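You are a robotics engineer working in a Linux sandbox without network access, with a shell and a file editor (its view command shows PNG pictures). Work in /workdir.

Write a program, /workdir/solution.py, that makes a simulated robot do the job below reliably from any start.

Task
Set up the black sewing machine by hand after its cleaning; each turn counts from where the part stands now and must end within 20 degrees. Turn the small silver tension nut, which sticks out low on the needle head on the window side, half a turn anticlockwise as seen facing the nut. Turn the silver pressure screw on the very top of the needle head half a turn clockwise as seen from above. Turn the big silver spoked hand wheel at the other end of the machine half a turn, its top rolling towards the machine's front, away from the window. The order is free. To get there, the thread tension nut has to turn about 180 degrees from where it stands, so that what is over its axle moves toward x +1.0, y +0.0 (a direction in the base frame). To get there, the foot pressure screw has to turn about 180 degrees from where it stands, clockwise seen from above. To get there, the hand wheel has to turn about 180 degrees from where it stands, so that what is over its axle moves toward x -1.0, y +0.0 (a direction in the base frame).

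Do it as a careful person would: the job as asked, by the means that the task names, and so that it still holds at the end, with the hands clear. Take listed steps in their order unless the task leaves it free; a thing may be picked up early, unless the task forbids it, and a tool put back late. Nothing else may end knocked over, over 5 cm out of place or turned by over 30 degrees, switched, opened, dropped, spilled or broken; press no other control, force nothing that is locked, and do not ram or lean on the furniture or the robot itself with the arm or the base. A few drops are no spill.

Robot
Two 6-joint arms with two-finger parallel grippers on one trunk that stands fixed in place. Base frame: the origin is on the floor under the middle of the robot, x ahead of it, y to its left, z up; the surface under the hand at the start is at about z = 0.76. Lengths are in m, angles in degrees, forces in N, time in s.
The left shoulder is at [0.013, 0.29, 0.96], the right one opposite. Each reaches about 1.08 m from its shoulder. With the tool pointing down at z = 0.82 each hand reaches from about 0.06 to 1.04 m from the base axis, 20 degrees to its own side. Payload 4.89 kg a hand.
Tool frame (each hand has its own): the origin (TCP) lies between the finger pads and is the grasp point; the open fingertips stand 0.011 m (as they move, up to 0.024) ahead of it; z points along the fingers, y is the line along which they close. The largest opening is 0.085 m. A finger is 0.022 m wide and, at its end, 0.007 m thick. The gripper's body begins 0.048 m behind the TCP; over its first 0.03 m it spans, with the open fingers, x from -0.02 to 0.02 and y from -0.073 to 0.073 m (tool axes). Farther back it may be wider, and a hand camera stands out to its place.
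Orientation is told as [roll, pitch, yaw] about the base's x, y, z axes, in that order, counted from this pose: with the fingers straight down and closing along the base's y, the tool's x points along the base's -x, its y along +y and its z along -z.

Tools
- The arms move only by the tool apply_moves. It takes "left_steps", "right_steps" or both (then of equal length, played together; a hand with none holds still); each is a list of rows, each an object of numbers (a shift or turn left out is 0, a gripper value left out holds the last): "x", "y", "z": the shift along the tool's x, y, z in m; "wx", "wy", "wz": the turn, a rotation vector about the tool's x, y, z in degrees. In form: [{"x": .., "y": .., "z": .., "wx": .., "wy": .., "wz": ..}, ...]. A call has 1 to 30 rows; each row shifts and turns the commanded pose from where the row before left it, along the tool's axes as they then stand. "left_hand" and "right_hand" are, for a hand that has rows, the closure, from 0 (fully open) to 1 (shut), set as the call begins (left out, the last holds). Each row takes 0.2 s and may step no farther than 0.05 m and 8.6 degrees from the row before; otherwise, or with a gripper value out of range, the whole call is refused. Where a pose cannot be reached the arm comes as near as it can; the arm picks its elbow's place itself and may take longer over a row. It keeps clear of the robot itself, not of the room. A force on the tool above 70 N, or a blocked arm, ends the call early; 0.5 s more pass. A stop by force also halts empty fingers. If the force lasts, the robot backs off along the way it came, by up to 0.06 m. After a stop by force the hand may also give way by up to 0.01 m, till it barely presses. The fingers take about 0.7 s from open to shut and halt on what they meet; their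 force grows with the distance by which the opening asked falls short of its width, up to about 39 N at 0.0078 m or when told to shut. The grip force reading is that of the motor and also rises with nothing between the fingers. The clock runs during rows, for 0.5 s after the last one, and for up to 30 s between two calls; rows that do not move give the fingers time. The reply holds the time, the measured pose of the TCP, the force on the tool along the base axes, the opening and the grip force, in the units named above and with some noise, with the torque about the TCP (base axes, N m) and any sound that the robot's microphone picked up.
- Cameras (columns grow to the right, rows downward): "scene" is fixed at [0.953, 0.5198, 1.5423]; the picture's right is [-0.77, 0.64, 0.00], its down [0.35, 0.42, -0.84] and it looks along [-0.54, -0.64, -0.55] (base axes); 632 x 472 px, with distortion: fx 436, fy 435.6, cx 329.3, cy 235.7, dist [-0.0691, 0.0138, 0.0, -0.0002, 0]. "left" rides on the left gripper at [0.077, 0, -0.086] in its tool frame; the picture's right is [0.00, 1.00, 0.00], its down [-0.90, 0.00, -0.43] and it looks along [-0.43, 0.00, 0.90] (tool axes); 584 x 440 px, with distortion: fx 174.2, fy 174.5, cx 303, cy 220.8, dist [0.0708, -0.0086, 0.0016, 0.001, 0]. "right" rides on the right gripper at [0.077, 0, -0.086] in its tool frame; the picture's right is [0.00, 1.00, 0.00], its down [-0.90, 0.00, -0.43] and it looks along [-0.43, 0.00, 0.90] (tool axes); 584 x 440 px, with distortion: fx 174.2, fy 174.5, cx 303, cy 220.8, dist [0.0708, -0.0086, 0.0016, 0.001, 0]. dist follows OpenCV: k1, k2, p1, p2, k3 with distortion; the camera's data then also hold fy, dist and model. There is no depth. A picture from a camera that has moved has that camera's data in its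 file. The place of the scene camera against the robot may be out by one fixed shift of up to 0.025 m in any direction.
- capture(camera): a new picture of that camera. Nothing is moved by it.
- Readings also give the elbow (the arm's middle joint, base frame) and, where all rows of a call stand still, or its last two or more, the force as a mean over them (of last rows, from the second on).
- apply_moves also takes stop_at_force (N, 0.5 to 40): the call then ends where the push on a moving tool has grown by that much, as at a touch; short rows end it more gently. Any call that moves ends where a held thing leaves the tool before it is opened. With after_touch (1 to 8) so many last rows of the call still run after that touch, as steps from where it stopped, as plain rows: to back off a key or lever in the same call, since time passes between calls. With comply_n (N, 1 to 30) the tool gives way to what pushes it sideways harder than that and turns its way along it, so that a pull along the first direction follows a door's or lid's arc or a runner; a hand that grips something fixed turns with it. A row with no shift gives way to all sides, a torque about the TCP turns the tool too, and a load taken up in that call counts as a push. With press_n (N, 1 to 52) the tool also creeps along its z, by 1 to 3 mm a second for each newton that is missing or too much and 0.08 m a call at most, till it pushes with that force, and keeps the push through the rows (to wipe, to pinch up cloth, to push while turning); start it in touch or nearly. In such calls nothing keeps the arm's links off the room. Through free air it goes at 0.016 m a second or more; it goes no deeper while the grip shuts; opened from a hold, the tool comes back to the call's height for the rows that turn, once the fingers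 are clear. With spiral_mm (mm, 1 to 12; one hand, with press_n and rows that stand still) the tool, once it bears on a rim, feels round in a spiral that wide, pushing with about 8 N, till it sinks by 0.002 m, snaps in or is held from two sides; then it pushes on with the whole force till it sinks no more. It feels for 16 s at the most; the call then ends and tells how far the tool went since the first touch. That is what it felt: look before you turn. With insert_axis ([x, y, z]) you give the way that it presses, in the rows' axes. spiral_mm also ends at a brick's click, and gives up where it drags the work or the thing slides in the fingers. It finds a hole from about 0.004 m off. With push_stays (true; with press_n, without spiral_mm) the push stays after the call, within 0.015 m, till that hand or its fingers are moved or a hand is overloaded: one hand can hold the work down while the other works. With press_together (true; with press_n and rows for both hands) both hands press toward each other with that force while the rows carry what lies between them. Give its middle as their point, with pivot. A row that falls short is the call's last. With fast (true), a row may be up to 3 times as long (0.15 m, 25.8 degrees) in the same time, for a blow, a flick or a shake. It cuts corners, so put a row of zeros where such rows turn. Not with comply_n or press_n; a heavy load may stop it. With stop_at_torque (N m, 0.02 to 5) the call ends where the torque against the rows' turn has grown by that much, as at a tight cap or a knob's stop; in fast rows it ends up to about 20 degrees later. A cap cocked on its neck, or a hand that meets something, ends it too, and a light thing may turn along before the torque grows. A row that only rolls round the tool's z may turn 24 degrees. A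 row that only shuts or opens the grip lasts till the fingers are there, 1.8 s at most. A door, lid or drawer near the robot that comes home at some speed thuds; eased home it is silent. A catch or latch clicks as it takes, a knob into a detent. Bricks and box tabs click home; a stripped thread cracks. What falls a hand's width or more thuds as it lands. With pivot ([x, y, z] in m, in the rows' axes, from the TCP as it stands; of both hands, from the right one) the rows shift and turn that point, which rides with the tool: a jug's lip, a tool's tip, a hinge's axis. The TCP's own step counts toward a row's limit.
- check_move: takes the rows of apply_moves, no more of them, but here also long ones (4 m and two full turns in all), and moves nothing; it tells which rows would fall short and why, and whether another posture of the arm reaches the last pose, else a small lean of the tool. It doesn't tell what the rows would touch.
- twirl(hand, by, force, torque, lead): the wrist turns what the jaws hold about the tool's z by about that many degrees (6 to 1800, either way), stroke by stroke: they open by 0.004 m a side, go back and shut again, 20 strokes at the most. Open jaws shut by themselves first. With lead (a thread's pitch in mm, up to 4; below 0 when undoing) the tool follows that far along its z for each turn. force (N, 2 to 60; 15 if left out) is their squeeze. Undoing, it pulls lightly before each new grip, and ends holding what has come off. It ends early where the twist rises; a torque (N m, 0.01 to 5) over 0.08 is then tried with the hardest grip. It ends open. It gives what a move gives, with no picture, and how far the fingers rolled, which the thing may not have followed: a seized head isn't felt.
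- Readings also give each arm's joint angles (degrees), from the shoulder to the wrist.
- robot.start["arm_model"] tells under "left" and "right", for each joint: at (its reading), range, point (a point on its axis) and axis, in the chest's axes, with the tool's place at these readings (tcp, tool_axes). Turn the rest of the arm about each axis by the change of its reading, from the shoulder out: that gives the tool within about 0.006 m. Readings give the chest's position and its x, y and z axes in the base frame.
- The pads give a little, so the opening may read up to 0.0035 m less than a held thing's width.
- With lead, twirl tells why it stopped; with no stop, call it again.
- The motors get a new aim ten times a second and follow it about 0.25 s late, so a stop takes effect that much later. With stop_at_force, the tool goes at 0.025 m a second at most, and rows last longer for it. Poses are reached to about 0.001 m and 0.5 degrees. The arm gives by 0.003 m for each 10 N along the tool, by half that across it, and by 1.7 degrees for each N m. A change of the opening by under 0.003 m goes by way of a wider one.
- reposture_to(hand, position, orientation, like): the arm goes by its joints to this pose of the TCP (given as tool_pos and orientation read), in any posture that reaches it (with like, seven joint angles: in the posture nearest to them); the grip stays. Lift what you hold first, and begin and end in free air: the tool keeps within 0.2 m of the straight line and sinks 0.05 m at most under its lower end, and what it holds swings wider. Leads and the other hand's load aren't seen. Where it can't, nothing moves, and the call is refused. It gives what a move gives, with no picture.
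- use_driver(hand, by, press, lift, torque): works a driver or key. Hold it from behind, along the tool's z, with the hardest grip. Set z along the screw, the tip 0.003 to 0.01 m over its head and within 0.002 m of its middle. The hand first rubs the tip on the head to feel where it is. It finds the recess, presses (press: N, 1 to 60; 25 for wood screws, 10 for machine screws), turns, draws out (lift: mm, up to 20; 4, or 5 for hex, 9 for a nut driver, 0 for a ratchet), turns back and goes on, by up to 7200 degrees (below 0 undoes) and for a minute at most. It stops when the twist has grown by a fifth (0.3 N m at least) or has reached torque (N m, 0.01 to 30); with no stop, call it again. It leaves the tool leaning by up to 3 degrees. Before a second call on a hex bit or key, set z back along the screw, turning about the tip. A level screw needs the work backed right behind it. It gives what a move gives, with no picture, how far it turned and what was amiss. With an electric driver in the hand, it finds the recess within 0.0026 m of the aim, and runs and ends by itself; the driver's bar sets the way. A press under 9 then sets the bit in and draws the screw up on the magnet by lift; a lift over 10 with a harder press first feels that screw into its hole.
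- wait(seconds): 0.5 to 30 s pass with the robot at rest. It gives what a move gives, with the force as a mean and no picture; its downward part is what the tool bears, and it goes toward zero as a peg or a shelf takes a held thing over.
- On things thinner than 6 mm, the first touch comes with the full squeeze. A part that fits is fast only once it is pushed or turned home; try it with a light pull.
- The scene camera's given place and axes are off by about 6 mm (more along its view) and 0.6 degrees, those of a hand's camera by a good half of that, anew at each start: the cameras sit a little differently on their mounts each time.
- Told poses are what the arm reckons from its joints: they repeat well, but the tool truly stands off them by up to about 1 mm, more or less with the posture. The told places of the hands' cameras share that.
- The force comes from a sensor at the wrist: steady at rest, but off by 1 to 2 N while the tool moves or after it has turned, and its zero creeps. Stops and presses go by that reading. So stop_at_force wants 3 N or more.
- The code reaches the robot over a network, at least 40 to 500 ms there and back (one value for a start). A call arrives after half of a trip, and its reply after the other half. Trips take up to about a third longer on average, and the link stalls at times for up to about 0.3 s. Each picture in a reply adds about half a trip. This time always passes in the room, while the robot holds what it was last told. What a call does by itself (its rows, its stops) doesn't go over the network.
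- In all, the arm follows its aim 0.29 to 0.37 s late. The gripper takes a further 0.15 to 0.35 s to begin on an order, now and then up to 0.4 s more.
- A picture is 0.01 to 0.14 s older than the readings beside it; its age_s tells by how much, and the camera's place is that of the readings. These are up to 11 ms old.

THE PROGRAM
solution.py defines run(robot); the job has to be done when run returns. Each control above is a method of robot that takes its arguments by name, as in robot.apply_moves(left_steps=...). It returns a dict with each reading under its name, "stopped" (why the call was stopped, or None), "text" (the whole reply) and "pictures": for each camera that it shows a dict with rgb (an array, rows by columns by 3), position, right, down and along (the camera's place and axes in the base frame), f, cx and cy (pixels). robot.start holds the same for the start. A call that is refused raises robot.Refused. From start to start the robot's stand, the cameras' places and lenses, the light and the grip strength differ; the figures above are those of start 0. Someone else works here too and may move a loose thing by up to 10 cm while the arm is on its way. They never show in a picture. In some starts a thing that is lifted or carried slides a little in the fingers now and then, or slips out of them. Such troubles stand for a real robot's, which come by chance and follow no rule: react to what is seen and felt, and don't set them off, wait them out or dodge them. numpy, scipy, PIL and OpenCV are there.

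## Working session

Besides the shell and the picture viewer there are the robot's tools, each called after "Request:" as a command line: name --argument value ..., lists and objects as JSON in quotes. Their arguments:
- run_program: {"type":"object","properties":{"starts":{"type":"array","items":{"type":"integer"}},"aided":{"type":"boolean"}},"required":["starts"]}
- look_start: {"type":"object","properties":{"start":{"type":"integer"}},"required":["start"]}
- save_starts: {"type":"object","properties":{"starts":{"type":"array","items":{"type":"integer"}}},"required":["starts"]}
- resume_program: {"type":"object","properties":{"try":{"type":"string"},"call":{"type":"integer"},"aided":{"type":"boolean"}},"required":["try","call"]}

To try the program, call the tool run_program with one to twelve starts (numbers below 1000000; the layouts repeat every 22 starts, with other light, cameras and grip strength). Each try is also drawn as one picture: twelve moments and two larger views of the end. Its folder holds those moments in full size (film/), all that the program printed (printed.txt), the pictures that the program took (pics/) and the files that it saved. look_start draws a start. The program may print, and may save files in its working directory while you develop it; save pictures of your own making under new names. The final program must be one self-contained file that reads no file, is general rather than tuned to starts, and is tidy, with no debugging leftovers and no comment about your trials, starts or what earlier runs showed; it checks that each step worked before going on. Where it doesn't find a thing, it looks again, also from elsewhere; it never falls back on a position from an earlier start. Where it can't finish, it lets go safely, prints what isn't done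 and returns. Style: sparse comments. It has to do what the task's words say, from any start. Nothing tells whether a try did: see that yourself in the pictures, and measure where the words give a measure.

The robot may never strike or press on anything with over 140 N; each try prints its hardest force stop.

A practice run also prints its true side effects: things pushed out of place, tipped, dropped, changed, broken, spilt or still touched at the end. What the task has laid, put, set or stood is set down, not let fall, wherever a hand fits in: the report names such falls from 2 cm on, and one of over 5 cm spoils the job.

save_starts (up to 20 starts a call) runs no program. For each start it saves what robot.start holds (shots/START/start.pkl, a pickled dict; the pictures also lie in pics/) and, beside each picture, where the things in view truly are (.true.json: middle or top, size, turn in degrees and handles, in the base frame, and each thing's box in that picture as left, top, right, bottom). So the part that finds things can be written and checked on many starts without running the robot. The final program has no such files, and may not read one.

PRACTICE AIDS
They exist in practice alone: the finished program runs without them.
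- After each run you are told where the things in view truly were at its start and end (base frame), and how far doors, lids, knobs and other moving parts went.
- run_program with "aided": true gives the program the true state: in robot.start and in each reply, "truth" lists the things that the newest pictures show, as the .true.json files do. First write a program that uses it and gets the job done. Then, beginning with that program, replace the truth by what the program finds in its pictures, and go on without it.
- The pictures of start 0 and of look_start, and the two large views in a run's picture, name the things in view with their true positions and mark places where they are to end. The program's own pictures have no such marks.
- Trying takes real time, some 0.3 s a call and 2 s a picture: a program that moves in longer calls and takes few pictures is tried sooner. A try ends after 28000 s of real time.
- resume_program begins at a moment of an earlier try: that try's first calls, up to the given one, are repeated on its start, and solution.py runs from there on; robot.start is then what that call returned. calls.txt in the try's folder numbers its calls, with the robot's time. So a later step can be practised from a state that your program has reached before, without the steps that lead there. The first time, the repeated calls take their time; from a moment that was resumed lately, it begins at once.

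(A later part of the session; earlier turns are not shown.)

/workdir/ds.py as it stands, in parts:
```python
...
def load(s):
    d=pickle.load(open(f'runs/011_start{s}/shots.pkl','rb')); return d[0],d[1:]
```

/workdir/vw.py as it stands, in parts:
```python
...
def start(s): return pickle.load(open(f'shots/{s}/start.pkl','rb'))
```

Request:
run_program --starts '[100,101,102,103,104,105,106,107,108,109,110,111]' --aided false

```text
start 100: the program ran to its end; ended at 223 s after 132 calls; force stops 0; side effects: none; picture: runs/017_start100/film.png
truly, at the start (base frame, m): thread tension nut middle [0.691, 0.091, 0.912], turned to 0.0 degrees (shut 0.0, open 240.0); foot pressure screw middle [0.664, 0.061, 1.018], turned to 0.0 degrees (shut 0.0, open 240.0); hand wheel middle [0.65, -0.253, 0.978], turned to 0.0 degrees (shut 0.0, open 360.0); bobbin winder middle [0.632, -0.217, 1.026], slid to -0.0 (shut 0.0, open 0.006); winder spindle shaft middle [0.65, -0.23, 1.036], turned to 0.0 degrees (shut 0.0, open 360.0); red thread spool middle [0.651, -0.16, 1.033], turned -90.0 degrees; clutch knob middle [0.65, -0.268, 0.978], turned to 0.0 degrees (shut 0.0, open 70.0); needle bar middle [0.647, 0.06, 0.955], slid to 0.0 (shut -0.001, open 0.028); stitch length lever middle [0.599, -0.171, 0.908], slid to 0.027 (shut 0.0, open 0.041); presser foot lever middle [0.716, 0.057, 0.946], turned to 68.0 degrees (shut 0.0, open 70.0); sewing machine middle [0.663, -0.097, 0.913], turned to -0.0 degrees (shut 0.0, open 48.0)
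truly, at the end (base frame, m): thread tension nut middle [0.691, 0.091, 0.912], turned to 176.5 degrees (shut 0.0, open 240.0); foot pressure screw middle [0.664, 0.061, 1.018], turned to 182.3 degrees (shut 0.0, open 240.0); hand wheel middle [0.65, -0.253, 0.978], turned to 177.8 degrees (shut 0.0, open 360.0); bobbin winder middle [0.632, -0.217, 1.026], slid to -0.0 (shut 0.0, open 0.006); winder spindle shaft middle [0.65, -0.23, 1.036], turned to -0.0 degrees (shut 0.0, open 360.0); red thread spool middle [0.651, -0.16, 1.033], turned -90.0 degrees; clutch knob middle [0.65, -0.268, 0.978], turned to 0.0 degrees (shut 0.0, open 70.0); stitch length lever middle [0.599, -0.171, 0.908], slid to 0.0267 (shut 0.0, open 0.041); take-up lever middle [0.673, 0.064, 0.949], slid to 0.0378 (shut -0.001, open 0.04); needle bar middle [0.647, 0.06, 0.928], slid to 0.027 (shut -0.001, open 0.028); presser foot lever middle [0.716, 0.057, 0.946], turned to 67.4 degrees (shut 0.0, open 70.0); sewing machine middle [0.663, -0.097, 0.913], turned to -0.0 degrees (shut 0.0, open 48.0); presser foot middle [0.662, 0.06, 0.902], slid to 0.0085 (shut 0.0, open 0.011)
truly, parts that move: thread tension nut turns from 0 (shut) to 240 (open) degrees: 0 at the start, 0 to 176.5 on the way, 176.5 at the end; foot pressure screw turns from 0 (shut) to 240 (open) degrees: 0 at the start, 0 to 182.4 on the way, 182.3 at the end; hand wheel turns from 0 (shut) to 360 (open) degrees: 0 at the start, -0.8 to 177.8 on the way, 177.8 at the end; bobbin winder slides from 0 (shut) to 6 (open) mm: -0 at the start, -0 to -0 on the way, -0 at the end; winder spindle shaft turns from 0 (shut) to 360 (open) degrees: 0 at the start, 0 to 0 on the way, -0 at the end; clutch knob turns from 0 (shut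) to 70 (open) degrees: 0 at the start, 0 to 0 on the way, 0 at the end; needle bar slides from -1 (shut) to 28 (open) mm: 0 at the start, 0 to 27 on the way, 27 at the end; stitch length lever slides from 0 (shut) to 41 (open) mm: 27 at the start, 26.7 to 27 on the way, 26.7 at the end
hand wheel: turned 178 degrees
pressure screw: turned 179 degrees
tension nut: turned 180 degrees

start 101: the program ran to its end; ended at 243 s after 136 calls; force stops 0; side effects: none; picture: runs/017_start101/film.png
truly, at the start (base frame, m): thread tension nut middle [0.741, 0.041, 0.912], turned to 0.0 degrees (shut 0.0, open 240.0); foot pressure screw middle [0.714, 0.011, 1.018], turned to 0.0 degrees (shut 0.0, open 240.0); hand wheel middle [0.7, -0.303, 0.978], turned to 0.0 degrees (shut 0.0, open 360.0); bobbin winder middle [0.682, -0.267, 1.026], slid to -0.0 (shut 0.0, open 0.006); winder spindle shaft middle [0.7, -0.28, 1.036], turned to 0.0 degrees (shut 0.0, open 360.0); red thread spool middle [0.701, -0.21, 1.033], turned -90.0 degrees; clutch knob middle [0.7, -0.318, 0.978], turned to 0.0 degrees (shut 0.0, open 70.0); stitch length lever middle [0.649, -0.221, 0.908], slid to 0.027 (shut 0.0, open 0.041)
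truly, at the end (base frame, m): thread tension nut middle [0.741, 0.041, 0.912], turned to 177.7 degrees (shut 0.0, open 240.0); foot pressure screw middle [0.714, 0.011, 1.018], turned to 178.0 degrees (shut 0.0, open 240.0); hand wheel middle [0.7, -0.303, 0.978], turned to 178.3 degrees (shut 0.0, open 360.0); bobbin winder middle [0.682, -0.267, 1.026], slid to -0.0 (shut 0.0, open 0.006); winder spindle shaft middle [0.7, -0.28, 1.036], turned to -0.0 degrees (shut 0.0, open 360.0); red thread spool middle [0.701, -0.21, 1.033], turned -90.0 degrees; stitch length lever middle [0.649, -0.221, 0.908], slid to 0.0267 (shut 0.0, open 0.041)
truly, parts that move: thread tension nut turns from 0 (shut) to 240 (open) degrees: 0 at the start, 0 to 177.7 on the way, 177.7 at the end; foot pressure screw turns from 0 (shut) to 240 (open) degrees: 0 at the start, 0 to 178 on the way, 178 at the end; hand wheel turns from 0 (shut) to 360 (open) degrees: 0 at the start, -0.4 to 178.4 on the way, 178.3 at the end; bobbin winder slides from 0 (shut) to 6 (open) mm: -0 at the start, -0 to -0 on the way, -0 at the end; winder spindle shaft turns from 0 (shut) to 360 (open) degrees: 0 at the start, 0 to 0 on the way, -0 at the end; clutch knob turns from 0 (shut) to 70 (open) degrees: 0 at the start, 0 to 0 on the way, 0 at the end; stitch length lever slides from 0 (shut) to 41 (open) mm: 27 at the start, 26.7 to 27 on the way, 26.7 at the end; sewing machine turns from 0 (shut) to 48 (open) degrees: -0 at the start, -0 to -0 on the way, -0 at the end
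hand wheel: turned 178 degrees
pressure screw: turned 180 degrees
tension nut: turned 180 degrees

start 102: the program ran to its end; ended at 252 s after 132 calls; force stops 0; side effects: none; picture: runs/017_start102/film.png
truly, at the start (base frame, m): foot pressure screw middle [0.714, 0.061, 1.018], turned to 0.0 degrees (shut 0.0, open 240.0); hand wheel middle [0.7, -0.253, 0.978], turned to 0.0 degrees (shut 0.0, open 360.0)
truly, at the end (base frame, m): thread tension nut middle [0.741, 0.091, 0.912], turned to 176.6 degrees (shut 0.0, open 240.0); foot pressure screw middle [0.714, 0.061, 1.018], turned to 180.6 degrees (shut 0.0, open 240.0); hand wheel middle [0.7, -0.253, 0.978], turned to 180.6 degrees (shut 0.0, open 360.0)
truly, parts that move: foot pressure screw turns from 0 (shut) to 240 (open) degrees: 0 at the start, 0 to 180.6 on the way, 180.6 at the end; hand wheel turns from 0 (shut) to 360 (open) degrees: 0 at the start, 0 to 180.6 on the way, 180.6 at the end; winder spindle shaft turns from 0 (shut) to 360 (open) degrees: 0 at the start, 0 to 0 on the way, 0 at the end; bobbin winder slides from 0 (shut) to 6 (open) mm: -0 at the start, -0 to -0 on the way, -0 at the end; clutch knob turns from 0 (shut) to 70 (open) degrees: 0 at the start, 0 to 0 on the way, 0 at the end; stitch length lever slides from 0 (shut) to 41 (open) mm: 27 at the start, 26.7 to 27 on the way, 26.7 at the end; sewing machine turns from 0 (shut) to 48 (open) degrees: -0 at the start, -0 to -0 on the way, -0 at the end; accessory box lid turns from 0 (shut) to 125 (open) degrees: -0 at the start, -0 to -0 on the way, -0 at the end
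hand wheel: turned 181 degrees
pressure screw: turned 180 degrees
tension nut: turned 180 degrees

start 103: the program ran to its end; ended at 216 s after 132 calls; force stops 0; side effects: none; picture: runs/017_start103/film.png
truly, at the start (base frame, m): thread tension nut middle [0.691, 0.091, 0.912], turned to 0.0 degrees (shut 0.0, open 240.0); foot pressure screw middle [0.664, 0.061, 1.018], turned to 0.0 degrees (shut 0.0, open 240.0); hand wheel middle [0.65, -0.253, 0.978], turned to 0.0 degrees (shut 0.0, open 360.0); bobbin winder middle [0.632, -0.217, 1.026], slid to -0.0 (shut 0.0, open 0.006); winder spindle shaft middle [0.65, -0.23, 1.036], turned to 0.0 degrees (shut 0.0, open 360.0); red thread spool middle [0.651, -0.16, 1.033], turned -90.0 degrees; clutch knob middle [0.65, -0.268, 0.978], turned to 0.0 degrees (shut 0.0, open 70.0); stitch length lever middle [0.599, -0.171, 0.908], slid to 0.027 (shut 0.0, open 0.041); needle bar middle [0.647, 0.06, 0.955], slid to 0.0 (shut -0.001, open 0.028); sewing machine middle [0.663, -0.097, 0.913], turned to -0.0 degrees (shut 0.0, open 48.0); motor pulley middle [0.728, -0.239, 0.934], turned to 0.0 degrees (shut 0.0, open 360.0)
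truly, at the end (base frame, m): thread tension nut middle [0.691, 0.091, 0.912], turned to 176.2 degrees (shut 0.0, open 240.0); foot pressure screw middle [0.664, 0.061, 1.018], turned to 179.6 degrees (shut 0.0, open 240.0); hand wheel middle [0.65, -0.253, 0.978], turned to 181.3 degrees (shut 0.0, open 360.0); bobbin winder middle [0.632, -0.217, 1.026], slid to -0.0 (shut 0.0, open 0.006); winder spindle shaft middle [0.65, -0.23, 1.036], turned to -0.0 degrees (shut 0.0, open 360.0); red thread spool middle [0.651, -0.16, 1.033], turned -90.0 degrees; stitch length lever middle [0.599, -0.171, 0.908], slid to 0.0267 (shut 0.0, open 0.041); take-up lever middle [0.673, 0.064, 0.949], slid to 0.0378 (shut -0.001, open 0.04); needle bar middle [0.647, 0.06, 0.928], slid to 0.027 (shut -0.001, open 0.028); sewing machine middle [0.663, -0.097, 0.913], turned to -0.0 degrees (shut 0.0, open 48.0); motor pulley middle [0.728, -0.239, 0.934], turned to 612.0 degrees (shut 0.0, open 360.0)
truly, parts that move: thread tension nut turns from 0 (shut) to 240 (open) degrees: 0 at the start, 0 to 176.2 on the way, 176.2 at the end; foot pressure screw turns from 0 (shut) to 240 (open) degrees: 0 at the start, 0 to 179.6 on the way, 179.6 at the end; hand wheel turns from 0 (shut) to 360 (open) degrees: 0 at the start, 0 to 181.4 on the way, 181.3 at the end; bobbin winder slides from 0 (shut) to 6 (open) mm: -0 at the start, -0 to -0 on the way, -0 at the end; winder spindle shaft turns from 0 (shut) to 360 (open) degrees: 0 at the start, 0 to 0 on the way, -0 at the end; clutch knob turns from 0 (shut) to 70 (open) degrees: 0 at the start, 0 to 0 on the way, 0 at the end; stitch length lever slides from 0 (shut) to 41 (open) mm: 27 at the start, 26.7 to 27 on the way, 26.7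 at the end; needle bar slides from -1 (shut) to 28 (open) mm: 0 at the start, 0 to 27 on the way, 27 at the end
hand wheel: turned 181 degrees
pressure screw: turned 179 degrees
tension nut: turned 180 degrees

start 104: the program ran to its end; ended at 252 s after 132 calls; force stops 0; side effects: none; picture: runs/017_start104/film.png
truly, at the start (base frame, m): thread tension nut middle [0.741, 0.041, 0.912], turned to 0.0 degrees (shut 0.0, open 240.0); foot pressure screw middle [0.714, 0.011, 1.018], turned to 0.0 degrees (shut 0.0, open 240.0); hand wheel middle [0.7, -0.303, 0.978], turned to 0.0 degrees (shut 0.0, open 360.0); bobbin winder middle [0.682, -0.267, 1.026], slid to -0.0 (shut 0.0, open 0.006); red thread spool middle [0.701, -0.21, 1.033], turned -90.0 degrees; winder spindle shaft middle [0.7, -0.28, 1.036], turned to 0.0 degrees (shut 0.0, open 360.0); clutch knob middle [0.7, -0.318, 0.978], turned to 0.0 degrees (shut 0.0, open 70.0); stitch length lever middle [0.649, -0.221, 0.908], slid to 0.027 (shut 0.0, open 0.041)
truly, at the end (base frame, m): thread tension nut middle [0.741, 0.041, 0.912], turned to 176.2 degrees (shut 0.0, open 240.0); foot pressure screw middle [0.714, 0.011, 1.018], turned to 179.3 degrees (shut 0.0, open 240.0); hand wheel middle [0.7, -0.303, 0.978], turned to 181.1 degrees (shut 0.0, open 360.0); bobbin winder middle [0.682, -0.267, 1.026], slid to -0.0 (shut 0.0, open 0.006); red thread spool middle [0.701, -0.21, 1.033], turned -90.0 degrees; winder spindle shaft middle [0.7, -0.28, 1.036], turned to -0.0 degrees (shut 0.0, open 360.0); clutch knob middle [0.7, -0.318, 0.978], turned to 0.0 degrees (shut 0.0, open 70.0); stitch length lever middle [0.649, -0.221, 0.908], slid to 0.0267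 (shut 0.0, open 0.041)
truly, parts that move: thread tension nut turns from 0 (shut) to 240 (open) degrees: 0 at the start, 0 to 176.2 on the way, 176.2 at the end; foot pressure screw turns from 0 (shut) to 240 (open) degrees: 0 at the start, 0 to 179.3 on the way, 179.3 at the end; hand wheel turns from 0 (shut) to 360 (open) degrees: 0 at the start, 0 to 181.1 on the way, 181.1 at the end; bobbin winder slides from 0 (shut) to 6 (open) mm: -0 at the start, -0 to -0 on the way, -0 at the end; winder spindle shaft turns from 0 (shut) to 360 (open) degrees: 0 at the start, 0 to 0 on the way, -0 at the end; clutch knob turns from 0 (shut) to 70 (open) degrees: 0 at the start, 0 to 0 on the way, 0 at the end; stitch length lever slides from 0 (shut) to 41 (open) mm: 27 at the start, 26.7 to 27 on the way, 26.7 at the end; sewing machine turns from 0 (shut) to 48 (open) degrees: -0 at the start, -0 to -0 on the way, -0 at the end
hand wheel: turned 181 degrees
pressure screw: turned 178 degrees
tension nut: turned 180 degrees

start 105: the program ran to its end; ended at 228 s after 132 calls; force stops 0; side effects: none; picture: runs/017_start105/film.png
truly, at the start (base frame, m): foot pressure screw middle [0.714, 0.061, 1.018], turned to 0.0 degrees (shut 0.0, open 240.0); hand wheel middle [0.7, -0.253, 0.978], turned to 0.0 degrees (shut 0.0, open 360.0)
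truly, at the end (base frame, m): thread tension nut middle [0.741, 0.091, 0.912], turned to 176.6 degrees (shut 0.0, open 240.0); foot pressure screw middle [0.714, 0.061, 1.018], turned to 180.1 degrees (shut 0.0, open 240.0); hand wheel middle [0.7, -0.253, 0.978], turned to 180.7 degrees (shut 0.0, open 360.0)
truly, parts that move: foot pressure screw turns from 0 (shut) to 240 (open) degrees: 0 at the start, 0 to 180.1 on the way, 180.1 at the end; hand wheel turns from 0 (shut) to 360 (open) degrees: 0 at the start, -0.2 to 180.9 on the way, 180.7 at the end; winder spindle shaft turns from 0 (shut) to 360 (open) degrees: 0 at the start, 0 to 0 on the way, -0 at the end; bobbin winder slides from 0 (shut) to 6 (open) mm: -0 at the start, -0 to -0 on the way, -0 at the end; clutch knob turns from 0 (shut) to 70 (open) degrees: 0 at the start, 0 to 0 on the way, 0 at the end; stitch length lever slides from 0 (shut) to 41 (open) mm: 27 at the start, 26.7 to 27 on the way, 26.7 at the end; sewing machine turns from 0 (shut) to 48 (open) degrees: -0 at the start, -0 to -0 on the way, -0 at the end; accessory box lid turns from 0 (shut) to 125 (open) degrees: -0 at the start, -0 to -0 on the way, -0 at the end
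hand wheel: turned 181 degrees
pressure screw: turned 179 degrees
tension nut: turned 180 degrees

start 106: the program ran to its end; ended at 264 s after 132 calls; force stops 0; side effects: none; picture: runs/017_start106/film.png
truly, at the start (base frame, m): thread tension nut middle [0.741, 0.041, 0.912], turned to 0.0 degrees (shut 0.0, open 240.0); foot pressure screw middle [0.714, 0.011, 1.018], turned to 0.0 degrees (shut 0.0, open 240.0); hand wheel middle [0.7, -0.303, 0.978], turned to 0.0 degrees (shut 0.0, open 360.0); bobbin winder middle [0.682, -0.267, 1.026], slid to -0.0 (shut 0.0, open 0.006); red thread spool middle [0.701, -0.21, 1.033], turned -90.0 degrees; winder spindle shaft middle [0.7, -0.28, 1.036], turned to 0.0 degrees (shut 0.0, open 360.0)
truly, at the end (base frame, m): thread tension nut middle [0.741, 0.041, 0.912], turned to 177.7 degrees (shut 0.0, open 240.0); foot pressure screw middle [0.714, 0.011, 1.018], turned to 179.7 degrees (shut 0.0, open 240.0); hand wheel middle [0.7, -0.303, 0.978], turned to 180.8 degrees (shut 0.0, open 360.0); bobbin winder middle [0.682, -0.267, 1.026], slid to -0.0 (shut 0.0, open 0.006); red thread spool middle [0.701, -0.21, 1.033], turned -90.0 degrees; winder spindle shaft middle [0.7, -0.28, 1.036], turned to 0.0 degrees (shut 0.0, open 360.0)
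truly, parts that move: thread tension nut turns from 0 (shut) to 240 (open) degrees: 0 at the start, 0 to 177.7 on the way, 177.7 at the end; foot pressure screw turns from 0 (shut) to 240 (open) degrees: 0 at the start, 0 to 179.7 on the way, 179.7 at the end; hand wheel turns from 0 (shut) to 360 (open) degrees: 0 at the start, 0 to 180.9 on the way, 180.8 at the end; bobbin winder slides from 0 (shut) to 6 (open) mm: -0 at the start, -0 to -0 on the way, -0 at the end; winder spindle shaft turns from 0 (shut) to 360 (open) degrees: 0 at the start, 0 to 0 on the way, 0 at the end; clutch knob turns from 0 (shut) to 70 (open) degrees: 0 at the start, 0 to 0 on the way, 0 at the end; stitch length lever slides from 0 (shut) to 41 (open) mm: 27 at the start, 26.7 to 27 on the way, 26.7 at the end; sewing machine turns from 0 (shut) to 48 (open) degrees: -0 at the start, -0 to -0 on the way, -0 at the end
hand wheel: turned 181 degrees
pressure screw: turned 179 degrees
tension nut: turned 180 degrees

start 107: the program ran to its end; ended at 232 s after 132 calls; force stops 0; side effects: none; picture: runs/017_start107/film.png
truly, at the start (base frame, m): thread tension nut middle [0.741, 0.091, 0.912], turned to 0.0 degrees (shut 0.0, open 240.0); foot pressure screw middle [0.714, 0.061, 1.018], turned to 0.0 degrees (shut 0.0, open 240.0); hand wheel middle [0.7, -0.253, 0.978], turned to 0.0 degrees (shut 0.0, open 360.0); bobbin winder middle [0.682, -0.217, 1.026], slid to -0.0 (shut 0.0, open 0.006)
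truly, at the end (base frame, m): thread tension nut middle [0.741, 0.091, 0.912], turned to 177.8 degrees (shut 0.0, open 240.0); foot pressure screw middle [0.714, 0.061, 1.018], turned to 181.0 degrees (shut 0.0, open 240.0); hand wheel middle [0.7, -0.253, 0.978], turned to 179.0 degrees (shut 0.0, open 360.0); bobbin winder middle [0.682, -0.217, 1.026], slid to -0.0 (shut 0.0, open 0.006)
truly, parts that move: thread tension nut turns from 0 (shut) to 240 (open) degrees: 0 at the start, 0 to 177.8 on the way, 177.8 at the end; foot pressure screw turns from 0 (shut) to 240 (open) degrees: 0 at the start, 0 to 181 on the way, 181 at the end; hand wheel turns from 0 (shut) to 360 (open) degrees: 0 at the start, -0.6 to 179 on the way, 179 at the end; bobbin winder slides from 0 (shut) to 6 (open) mm: -0 at the start, -0 to -0 on the way, -0 at the end; winder spindle shaft turns from 0 (shut) to 360 (open) degrees: 0 at the start, 0 to 0 on the way, -0 at the end; clutch knob turns from 0 (shut) to 70 (open) degrees: 0 at the start, 0 to 0 on the way, 0 at the end; stitch length lever slides from 0 (shut) to 41 (open) mm: 27 at the start, 26.7 to 27 on the way, 26.7 at the end; sewing machine turns from 0 (shut) to 48 (open) degrees: -0 at the start, -0 to -0 on the way, -0 at the end
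hand wheel: turned 179 degrees
pressure screw: turned 180 degrees
tension nut: turned 180 degrees

start 108: the program ran to its end; ended at 244 s after 132 calls; force stops 0; side effects: none; picture: runs/017_start108/film.png
truly, at the start (base frame, m): thread tension nut middle [0.741, 0.091, 0.912], turned to 0.0 degrees (shut 0.0, open 240.0); foot pressure screw middle [0.714, 0.061, 1.018], turned to 0.0 degrees (shut 0.0, open 240.0); hand wheel middle [0.7, -0.253, 0.978], turned to 0.0 degrees (shut 0.0, open 360.0); bobbin winder middle [0.682, -0.217, 1.026], slid to -0.0 (shut 0.0, open 0.006); red thread spool middle [0.701, -0.16, 1.033], turned -90.0 degrees; winder spindle shaft middle [0.7, -0.23, 1.036], turned to 0.0 degrees (shut 0.0, open 360.0)
truly, at the end (base frame, m): thread tension nut middle [0.741, 0.091, 0.912], turned to 176.1 degrees (shut 0.0, open 240.0); foot pressure screw middle [0.714, 0.061, 1.018], turned to 179.9 degrees (shut 0.0, open 240.0); hand wheel middle [0.7, -0.253, 0.978], turned to 178.0 degrees (shut 0.0, open 360.0); bobbin winder middle [0.682, -0.217, 1.026], slid to -0.0 (shut 0.0, open 0.006); red thread spool middle [0.701, -0.16, 1.033], turned -90.0 degrees; winder spindle shaft middle [0.7, -0.23, 1.036], turned to -0.0 degrees (shut 0.0, open 360.0)
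truly, parts that move: thread tension nut turns from 0 (shut) to 240 (open) degrees: 0 at the start, 0 to 176.2 on the way, 176.1 at the end; foot pressure screw turns from 0 (shut) to 240 (open) degrees: 0 at the start, 0 to 179.9 on the way, 179.9 at the end; hand wheel turns from 0 (shut) to 360 (open) degrees: 0 at the start, -0.3 to 178 on the way, 178 at the end; bobbin winder slides from 0 (shut) to 6 (open) mm: -0 at the start, -0 to -0 on the way, -0 at the end; winder spindle shaft turns from 0 (shut) to 360 (open) degrees: 0 at the start, 0 to 0 on the way, -0 at the end; clutch knob turns from 0 (shut) to 70 (open) degrees: 0 at the start, 0 to 0 on the way, 0 at the end; motor pulley turns from 0 (shut) to 360 (open) degrees: 0 at the start, -1 to 600.8 on the way, 600.8 at the end; stitch length lever slides from 0 (shut) to 41 (open) mm: 27 at the start, 26.7 to 27 on the way, 26.7 at the end
hand wheel: turned 178 degrees
pressure screw: turned 178 degrees
tension nut: turned 180 degrees

start 109: the program ran to its end; ended at 227 s after 132 calls; force stops 0; side effects: none; picture: runs/017_start109/film.png
truly, at the start (base frame, m): thread tension nut middle [0.741, 0.091, 0.912], turned to 0.0 degrees (shut 0.0, open 240.0); foot pressure screw middle [0.714, 0.061, 1.018], turned to 0.0 degrees (shut 0.0, open 240.0); hand wheel middle [0.7, -0.253, 0.978], turned to 0.0 degrees (shut 0.0, open 360.0); bobbin winder middle [0.682, -0.217, 1.026], slid to -0.0 (shut 0.0, open 0.006); red thread spool middle [0.701, -0.16, 1.033], turned -90.0 degrees; winder spindle shaft middle [0.7, -0.23, 1.036], turned to 0.0 degrees (shut 0.0, open 360.0)
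truly, at the end (base frame, m): thread tension nut middle [0.741, 0.091, 0.912], turned to 176.0 degrees (shut 0.0, open 240.0); foot pressure screw middle [0.714, 0.061, 1.018], turned to 180.7 degrees (shut 0.0, open 240.0); hand wheel middle [0.7, -0.253, 0.978], turned to 179.5 degrees (shut 0.0, open 360.0); bobbin winder middle [0.682, -0.217, 1.026], slid to -0.0 (shut 0.0, open 0.006); red thread spool middle [0.701, -0.16, 1.033], turned -90.0 degrees; winder spindle shaft middle [0.7, -0.23, 1.036], turned to -0.0 degrees (shut 0.0, open 360.0)
truly, parts that move: thread tension nut turns from 0 (shut) to 240 (open) degrees: 0 at the start, 0 to 176 on the way, 176 at the end; foot pressure screw turns from 0 (shut) to 240 (open) degrees: 0 at the start, 0 to 180.7 on the way, 180.7 at the end; hand wheel turns from 0 (shut) to 360 (open) degrees: 0 at the start, -0.1 to 179.5 on the way, 179.5 at the end; bobbin winder slides from 0 (shut) to 6 (open) mm: -0 at the start, -0 to -0 on the way, -0 at the end; winder spindle shaft turns from 0 (shut) to 360 (open) degrees: 0 at the start, 0 to 0 on the way, -0 at the end; clutch knob turns from 0 (shut) to 70 (open) degrees: 0 at the start, 0 to 0 on the way, 0 at the end; stitch length lever slides from 0 (shut) to 41 (open) mm: 27 at the start, 26.7 to 27 on the way, 26.7 at the end; sewing machine turns from 0 (shut) to 48 (open) degrees: -0 at the start, -0 to -0 on the way, -0 at the end
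hand wheel: turned 179 degrees
pressure screw: turned 180 degrees
tension nut: turned 180 degrees

start 110: the program ran to its end; ended at 240 s after 132 calls; force stops 0; side effects: none; picture: runs/017_start110/film.png
truly, at the start (base frame, m): thread tension nut middle [0.691, 0.091, 0.912], turned to 0.0 degrees (shut 0.0, open 240.0); foot pressure screw middle [0.664, 0.061, 1.018], turned to 0.0 degrees (shut 0.0, open 240.0); hand wheel middle [0.65, -0.253, 0.978], turned to 0.0 degrees (shut 0.0, open 360.0); bobbin winder middle [0.632, -0.217, 1.026], slid to -0.0 (shut 0.0, open 0.006); red thread spool middle [0.651, -0.16, 1.033], turned -90.0 degrees; winder spindle shaft middle [0.65, -0.23, 1.036], turned to 0.0 degrees (shut 0.0, open 360.0)
truly, at the end (base frame, m): thread tension nut middle [0.691, 0.091, 0.912], turned to 176.8 degrees (shut 0.0, open 240.0); foot pressure screw middle [0.664, 0.061, 1.018], turned to 178.5 degrees (shut 0.0, open 240.0); hand wheel middle [0.65, -0.253, 0.978], turned to 178.8 degrees (shut 0.0, open 360.0); bobbin winder middle [0.632, -0.217, 1.026], slid to -0.0 (shut 0.0, open 0.006); red thread spool middle [0.651, -0.16, 1.033], turned -90.0 degrees; winder spindle shaft middle [0.65, -0.23, 1.036], turned to 0.0 degrees (shut 0.0, open 360.0)
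truly, parts that move: thread tension nut turns from 0 (shut) to 240 (open) degrees: 0 at the start, 0 to 176.8 on the way, 176.8 at the end; foot pressure screw turns from 0 (shut) to 240 (open) degrees: 0 at the start, 0 to 178.5 on the way, 178.5 at the end; hand wheel turns from 0 (shut) to 360 (open) degrees: 0 at the start, -0.2 to 178.8 on the way, 178.8 at the end; bobbin winder slides from 0 (shut) to 6 (open) mm: -0 at the start, -0 to -0 on the way, -0 at the end; winder spindle shaft turns from 0 (shut) to 360 (open) degrees: 0 at the start, 0 to 0 on the way, 0 at the end; clutch knob turns from 0 (shut) to 70 (open) degrees: 0 at the start, 0 to 0 on the way, 0 at the end; motor pulley turns from 0 (shut) to 360 (open) degrees: 0 at the start, -0.8 to 603.3 on the way, 603.3 at the end; stitch length lever slides from 0 (shut) to 41 (open) mm: 27 at the start, 26.7 to 27 on the way, 26.7 at the end
hand wheel: turned 179 degrees
pressure screw: turned 179 degrees
tension nut: turned 180 degrees

start 111: the program ran to its end; ended at 233 s after 132 calls; force stops 0; side effects: none; picture: runs/017_start111/film.png
truly, at the start (base frame, m): thread tension nut middle [0.741, 0.041, 0.912], turned to 0.0 degrees (shut 0.0, open 240.0); foot pressure screw middle [0.714, 0.011, 1.018], turned to 0.0 degrees (shut 0.0, open 240.0); hand wheel middle [0.7, -0.303, 0.978], turned to 0.0 degrees (shut 0.0, open 360.0); bobbin winder middle [0.682, -0.267, 1.026], slid to -0.0 (shut 0.0, open 0.006); red thread spool middle [0.701, -0.21, 1.033], turned -90.0 degrees; winder spindle shaft middle [0.7, -0.28, 1.036], turned to 0.0 degrees (shut 0.0, open 360.0); clutch knob middle [0.7, -0.318, 0.978], turned to 0.0 degrees (shut 0.0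, open 70.0); stitch length lever middle [0.649, -0.221, 0.908], slid to 0.027 (shut 0.0, open 0.041)
truly, at the end (base frame, m): thread tension nut middle [0.741, 0.041, 0.912], turned to 176.7 degrees (shut 0.0, open 240.0); foot pressure screw middle [0.714, 0.011, 1.018], turned to 180.0 degrees (shut 0.0, open 240.0); hand wheel middle [0.7, -0.303, 0.978], turned to 177.6 degrees (shut 0.0, open 360.0); bobbin winder middle [0.682, -0.267, 1.026], slid to -0.0 (shut 0.0, open 0.006); red thread spool middle [0.701, -0.21, 1.033], turned -90.0 degrees; winder spindle shaft middle [0.7, -0.28, 1.036], turned to -0.0 degrees (shut 0.0, open 360.0); stitch length lever middle [0.649, -0.221, 0.908], slid to 0.0267 (shut 0.0, open 0.041)
truly, parts that move: thread tension nut turns from 0 (shut) to 240 (open) degrees: 0 at the start, 0 to 176.7 on the way, 176.7 at the end; foot pressure screw turns from 0 (shut) to 240 (open) degrees: 0 at the start, 0 to 180 on the way, 180 at the end; hand wheel turns from 0 (shut) to 360 (open) degrees: 0 at the start, -0.5 to 177.6 on the way, 177.6 at the end; bobbin winder slides from 0 (shut) to 6 (open) mm: -0 at the start, -0 to -0 on the way, -0 at the end; winder spindle shaft turns from 0 (shut) to 360 (open) degrees: 0 at the start, 0 to 0 on the way, -0 at the end; clutch knob turns from 0 (shut) to 70 (open) degrees: 0 at the start, 0 to 0 on the way, 0 at the end; stitch length lever slides from 0 (shut) to 41 (open) mm: 27 at the start, 26.7 to 27 on the way, 26.7 at the end; motor pulley turns from 0 (shut) to 360 (open) degrees: 0 at the start, -1.6 to 599.5 on the way, 599.5 at the end
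hand wheel: turned 178 degrees
pressure screw: turned 180 degrees
tension nut: turned 180 degrees
```

View /workdir/runs/017_start101/film.png

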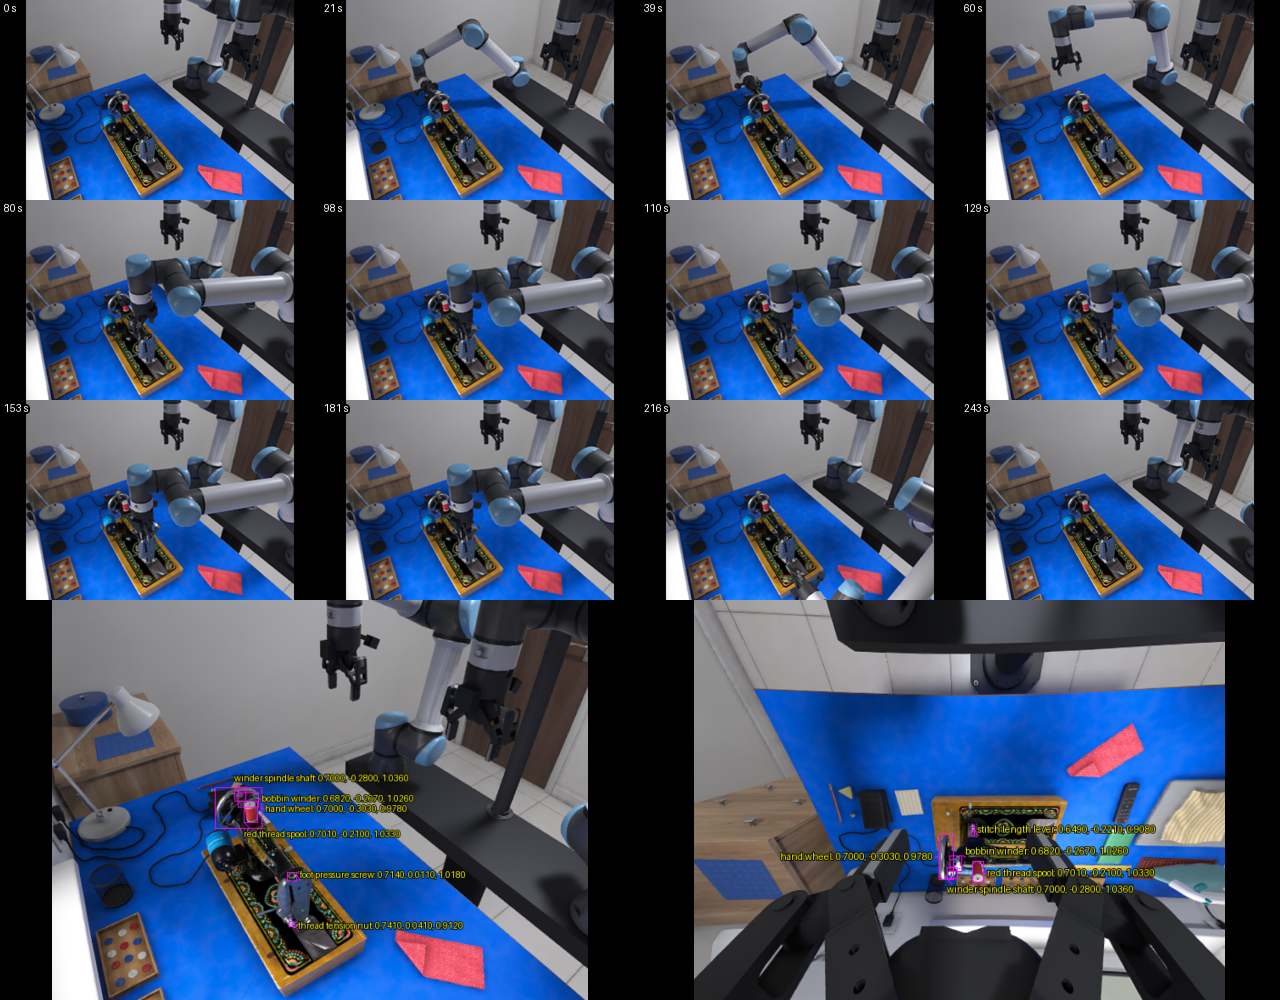

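```bash
cd /workdir && ls runs/017_start101 runs/017_start101/film && cat runs/017_start101/printed.txt && paste <(cut -c1-70 runs/017_start101/calls.txt) <(cut -c1-70 runs/017_start104/calls.txt) | column -t -s $'\t' | head -150
```

```text
runs/017_start101:
calls.txt
film
film.png
pics
printed.txt
solution.py

runs/017_start101/film:
00_0s.png
01_21s.png
02_39s.png
03_60s.png
04_80s.png
05_98s.png
06_110s.png
07_129s.png
08_153s.png
09_181s.png
10_216s.png
11_243s.png
hand wheel: turned 178 degrees
pressure screw: turned 180 degrees
tension nut: turned 180 degreesbash: column: command not found
```

```bash
cd /workdir && head -5 runs/017_start101/calls.txt; for s in 101 104; do echo $s; awk '{print}' runs/017_start$s/calls.txt | cut -c1-60 | sed -n '24,48p'; done; for s in 101 104; do grep -n capture runs/017_start$s/calls.txt | cut -c1-40 | tr '\n' ';'; echo; done
```

```text
1 4.0 s apply_moves
2 4.1 s capture
3 7.5 s apply_moves
4 10.7 s apply_moves
5 11.7 s apply_moves
101
24 55.5 s apply_moves
25 55.6 s capture
26 56.9 s apply_moves
27 60.1 s apply_moves
28 63.3 s apply_moves
29 64.3 s apply_moves
30 66.9 s apply_moves
31 69.7 s apply_moves
32 69.8 s capture
33 71.5 s apply_moves
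34 71.6 s capture
35 74.8 s apply_moves
36 74.9 s capture
37 80.4 s apply_moves
38 80.5 s capture
39 83.8 s apply_moves
40 85.8 s apply_moves
41 88.3 s apply_moves
42 89.3 s apply_moves
43 90.3 s apply_moves
44 91.9 s apply_moves
45 93.9 s apply_moves
46 94.9 s apply_moves
47 96.3 s apply_moves
48 97.9 s apply_moves
104
24 57.9 s apply_moves
25 58.1 s capture
26 59.6 s apply_moves
27 62.8 s apply_moves
28 66.2 s apply_moves
29 67.2 s apply_moves
30 69.9 s apply_moves
31 72.8 s apply_moves
32 73.0 s capture
33 74.9 s apply_moves
34 75.2 s capture
35 78.6 s apply_moves
36 78.9 s capture
37 84.5 s apply_moves
38 84.7 s capture
39 88.2 s apply_moves
40 90.0 s apply_moves
41 92.7 s apply_moves
42 93.8 s apply_moves
43 94.9 s apply_moves
44 96.4 s apply_moves
45 98.5 s apply_moves
46 99.6 s apply_moves
47 101.3 s apply_moves
48 103.0 s apply_moves
2:2 4.1 s capture;6:6 11.8 s capture;8:8 15.1 s capture;10:10 20.7 s capture;25:25 55.6 s capture;32:32 69.8 s capture;34:34 71.6 s capture;36:36 74.9 s capture;38:38 80.5 s capture;117:117 200.6 s capture;119:119 204.2 s capture;121:121 209.9 s capture;
2:2 4.3 s capture;6:6 12.5 s capture;8:8 16.1 s capture;10:10 21.9 s capture;25:25 58.1 s capture;32:32 73.0 s capture;34:34 75.2 s capture;36:36 78.9 s capture;38:38 84.7 s capture;113:113 207.6 s capture;115:115 211.3 s capture;117:117 217.2 s capture;
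```

```bash
cd /workdir && cat t7.py | head -120; cat ds.py | head -80; cat air.py; cat devtail.py
```

```text
from ds import *; import final as F, numpy as np, time
np.set_printoptions(precision=2,suppress=True,linewidth=200)
for s in STARTS:
    T,P=load(s); t=time.time()
    for p in P: p['tool_axes']=p['tool'][1]
    class R: start={'pictures':T['start']}
    m=F.Machine(R); C=T['S']-F.SCREW
    b=F.find_base(P[0],m.origin,0.13,m.yaw+np.arange(-6,6.1,.5))
    pl=F.find_wheel(P[1:4],b[1]+F.WHEEL,np.eye(3)); W=F.agree(P[1:4],pl,F.X,F.Z); sp=F.find_spokes(P[1:4],pl,np.eye(3))
    pl=F.find_screw(P[6:9],b[1]+F.SCREW); S=F.agree(P[6:9],pl,F.X,F.Y)
    me=np.mean([p['tool_axes'].T@(q-S) for p,q in zip(P[6:9],pl)],0)
    N=F.find_nut(P[13:16],S+F.NUT-F.SCREW,np.eye(3),me)
    print(s,(m.origin-C)*1e3,m.yaw,round(b[0],2),(b[1]-C)*1e3,b[2],(W-T['W'])*1e3,sp,(S-T['S'])*1e3,(N-T['N'])*1e3,round(time.time()-t,1))
import pickle,glob,numpy as np
STARTS=[0,1,2,4,6,7,10,11,12,18,23,30]
def load(s):
    d=pickle.load(open(f'runs/011_start{s}/shots.pkl','rb')); return d[0],d[1:]


def run(robot):
    arm = Arm(robot, 'left')
    for ny in (0.016, -0.002, -0.035):
        N = np.array([0.47, ny, 0.912]); out = []
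        def note(t): out.append(f"{t} {gap(arm.aim, arm.pose())*1e3:.1f} {[round(a) for a in arm.read('joint angles')]}")
        try:
            arm.go_via((N + [0, 0.12, 0.17], rot(Z, 90) @ DOWN))
            axle = Axle(N, rot(X, 3) @ frame(-Y, Z), -1)
            arm.grip(0.04); arm.go_via(axle.pose(0, -0.07)); note('via')
            arm.go(axle.pose(0, -0.02)); note('view')
            arm.go(axle.pose(-90, -0.0145))
            arm.straddle(axle, -90, -0.0025, 0.005, 0.02); note('in')
            print(arm.follow(axle.arc(-90, 90, 0.005, 6.1), stop_at_torque=0.4)); note('end')
            arm.let_go(); note('out')
        except Trouble as e:
            note('TROUBLE ' + str(e) + str(arm.state['stopped']))
        arm.withdraw(); note('back'); print(ny, ' | '.join(out))
    arm.park()


_run = run
def run(robot):
    import pickle, traceback
    log = open('log.txt', 'w'); shots = []
    np.set_printoptions(precision=4, suppress=True, linewidth=200)
    f0 = Arm.follow
    def follow(self, path, **o):
        ok = f0(self, path, **o)
        p, R = self.pose(); q, Q = path[-1]; L = self.state; h = self.side
        print(f"{L['t']:6.1f}", h[0], len(path), p, 'e', np.round((p - q) * 1e3, 1), np.round(Rotation.from_matrix(R @ Q.T).as_rotvec(degrees=True), 1),
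              'J', [round(a) for a in L[h + '_joint angles']], 'F', L[h + '_force'], 'T', L[h + '_wrist_torque'], 'w', L[h + '_grip_width'], {k[-6:]: round(v, 2) for k, v in o.items()}, '' if ok else 'FAIL ' + str(L['stopped'])[:90], file=log, flush=True)
        return ok
    Arm.follow = follow
    l0 = Arm.look
    def look(self):
        p = l0(self); shots.append(p); return p
    Arm.look = look
    G = globals()
    def spy(n):
        f = G[n]
        def g(*a, **k):
            r = f(*a, **k); print('  ', n, r, file=log, flush=True); return r
        G[n] = g
    for n in ('find_base', 'agree', 'find_spokes', 'find_nut'): spy(n)
    e0 = Arm.feel
    def feel(self, axle, *a):
        c = axle.centre; e0(self, axle, *a); print('   feel', axle.centre, (axle.centre - c) * 1e3, file=log)
    Arm.feel = feel
    try: _run(robot)
    finally: pickle.dump(shots, open('shots.pkl', 'wb'))
```

```bash
cd /workdir && python3 - <<'E'
import pickle,json,numpy as np
d=pickle.load(open('shots/0/start.pkl','rb'))
print(d.keys())
print(json.dumps(d['arm_model'],default=lambda o:o.tolist())[:2500])
E
cat runs/016_start2/printed.txt; ls runs | tr '\n' ' '; cat t9.py | head -40
```

```text
dict_keys(['stopped', 'text', 't', 'left_tool_pos', 'left_orientation', 'left_force', 'left_wrist_torque', 'left_grip_width', 'left_grip_force', 'left_joint angles', 'left_elbow', 'right_tool_pos', 'right_orientation', 'right_force', 'right_wrist_torque', 'right_grip_width', 'right_grip_force', 'right_joint angles', 'right_elbow', 'chest position', 'chest axes', 'pictures', 'arm_model'])
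{"left": {"at": [19.82, -14.07, 0.0, 79.41, 65.35, 89.99, 19.81], "range": [[-170.0, 170.0], [-95.0, 112.0], [0.0, 0.0], [2.0, 164.0], [-66.0, 273.0], [-170.0, 170.0], [-175.0, 175.0]], "point": [[0.06, 0.42, 0.0], [0.0132, 0.2902, 0.0], [0.0132, 0.2902, 0.0], [-0.0396, 0.4485, 0.4122], [0.2956, 0.3277, 0.5758], [0.2525, 0.2082, 0.5758], [0.3466, 0.1743, 0.4758]], "axis": [[0.0, 0.0, -1.0], [0.339, 0.9408, 0.0], [0.0, 0.0, 0.0], [0.339, 0.9408, 0.0], [-0.339, -0.9408, 0.0], [0.9408, -0.339, 0.0002], [-0.0001, 0.0002, 1.0]], "slides": [false, false, false, false, false, false, false], "tcp": [0.3466, 0.1742, 0.3338], "tool_axes": [[-1.0, 0.0002, -0.0001], [0.0002, 1.0, -0.0002], [0.0001, -0.0002, -1.0]]}, "right": {"at": [12.07, -8.92, 0.0, 80.08, 70.91, 90.15, 11.98], "range": [[-170.0, 170.0], [-95.0, 112.0], [0.0, 0.0], [2.0, 164.0], [-66.0, 273.0], [-170.0, 170.0], [-175.0, 175.0]], "point": [[0.06, -0.42, 0.0], [0.0312, -0.285, 0.0], [0.0312, -0.285, 0.0], [-0.0059, -0.4269, 0.4199], [0.3569, -0.3494, 0.5465], [0.3303, -0.2252, 0.5465], [0.4277, -0.2046, 0.446]], "axis": [[0.0, 0.0, 1.0], [-0.209, 0.9779, 0.0], [0.0, 0.0, 0.0], [-0.209, 0.9779, 0.0], [0.209, -0.9779, 0.0], [-0.9779, -0.209, 0.0043], [-0.0037, -0.0034, -1.0]], "slides": [false, false, false, false, false, false, false], "tcp": [0.4272, -0.2051, 0.304], "tool_axes": [[-1.0, -0.0015, 0.0037], [-0.0015, 1.0, -0.0034], [-0.0037, -0.0034, -1.0]]}}
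True
0.016 via 0.5 [-9, 21, 0, 127, 76, 10, 18] | view 1.4 [-2, 24, 0, 133, 119, 4, 52] | in 1.7 [1, 38, 0, 134, 185, 3, 13] | end 5.8 [1, 34, 0, 134, 165, 3, 174] | out 5.4 [-5, 22, 0, 128, 90, 7, 118] | back 9.1 [20, -3, 0, 102, 102, 91, 108]
False
-0.002 via 1.6 [-7, 21, 0, 128, 82, 7, 23] | view 1.0 [0, 36, 0, 135, 176, 3, 95] | in 1.6 [4, 50, 0, 125, 229, 5, 54] | end 1.7 [4, 48, 0, 127, 219, 4, 176] | out 1.4 [-2, 24, 0, 133, 120, 4, 95] | back 0.8 [21, 0, 0, 99, 99, 90, 111]
False
-0.035 via 1.6 [-2, 24, 0, 133, 120, 4, 53] | view 1.2 [5, 49, 0, 125, 226, 6, 142] | in 1.3 [8, 52, 0, 119, 239, 8, 68] | end 0.0 [8, 50, 0, 121, 229, 8, 175] | out 1.2 [2, 40, 0, 132, 190, 4, 135] | back 2.4 [25, 4, 0, 95, 98, 91, 116]
002_start1 004_start0 005_start37 006_start37 007_start37 008_start37 009_start37 010_start37 011_start0 011_start1 011_start10 011_start11 011_start12 011_start18 011_start2 011_start23 011_start30 011_start4 011_start6 011_start7 012_start1 013_start0 013_start1 013_start2 014_start12 014_start23 014_start4 015_start6 015_start7 016_start2 017_start100 017_start101 017_start102 017_start103 017_start104 017_start105 017_start106 017_start107 017_start108 017_start109 017_start110 017_start111 import final as F, numpy as np, pickle
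np.set_printoptions(precision=2,suppress=True,linewidth=200)
X,Y,Z=np.eye(3); st=0.0005
prep=pickle.load(open('/tmp/prep.pkl','rb'))
for w in (0,0.3,0.5):
    o=[]
    for name,N,pn in prep:
        m=np.mean([(1-w)*F.circles(p,N,X,Z,[0.006],0.015,st)+w*F.circles(p,N-Y*0.018,X,Z,[0.011],0.015,st) for p in pn],0)
        a,b,v=F.peak(m,st); j,i=np.unravel_index(m.argmax(),m.shape); m[max(j-7,0):j+8,max(i-7,0):i+8]=-1
        o.append([a*1e3,b*1e3,v,m.max()])
    o=np.array(o); print(w,o[:,:2].mean(0),o[:,:2].std(0)); print(o[:,2]); print(o[:,3])
```

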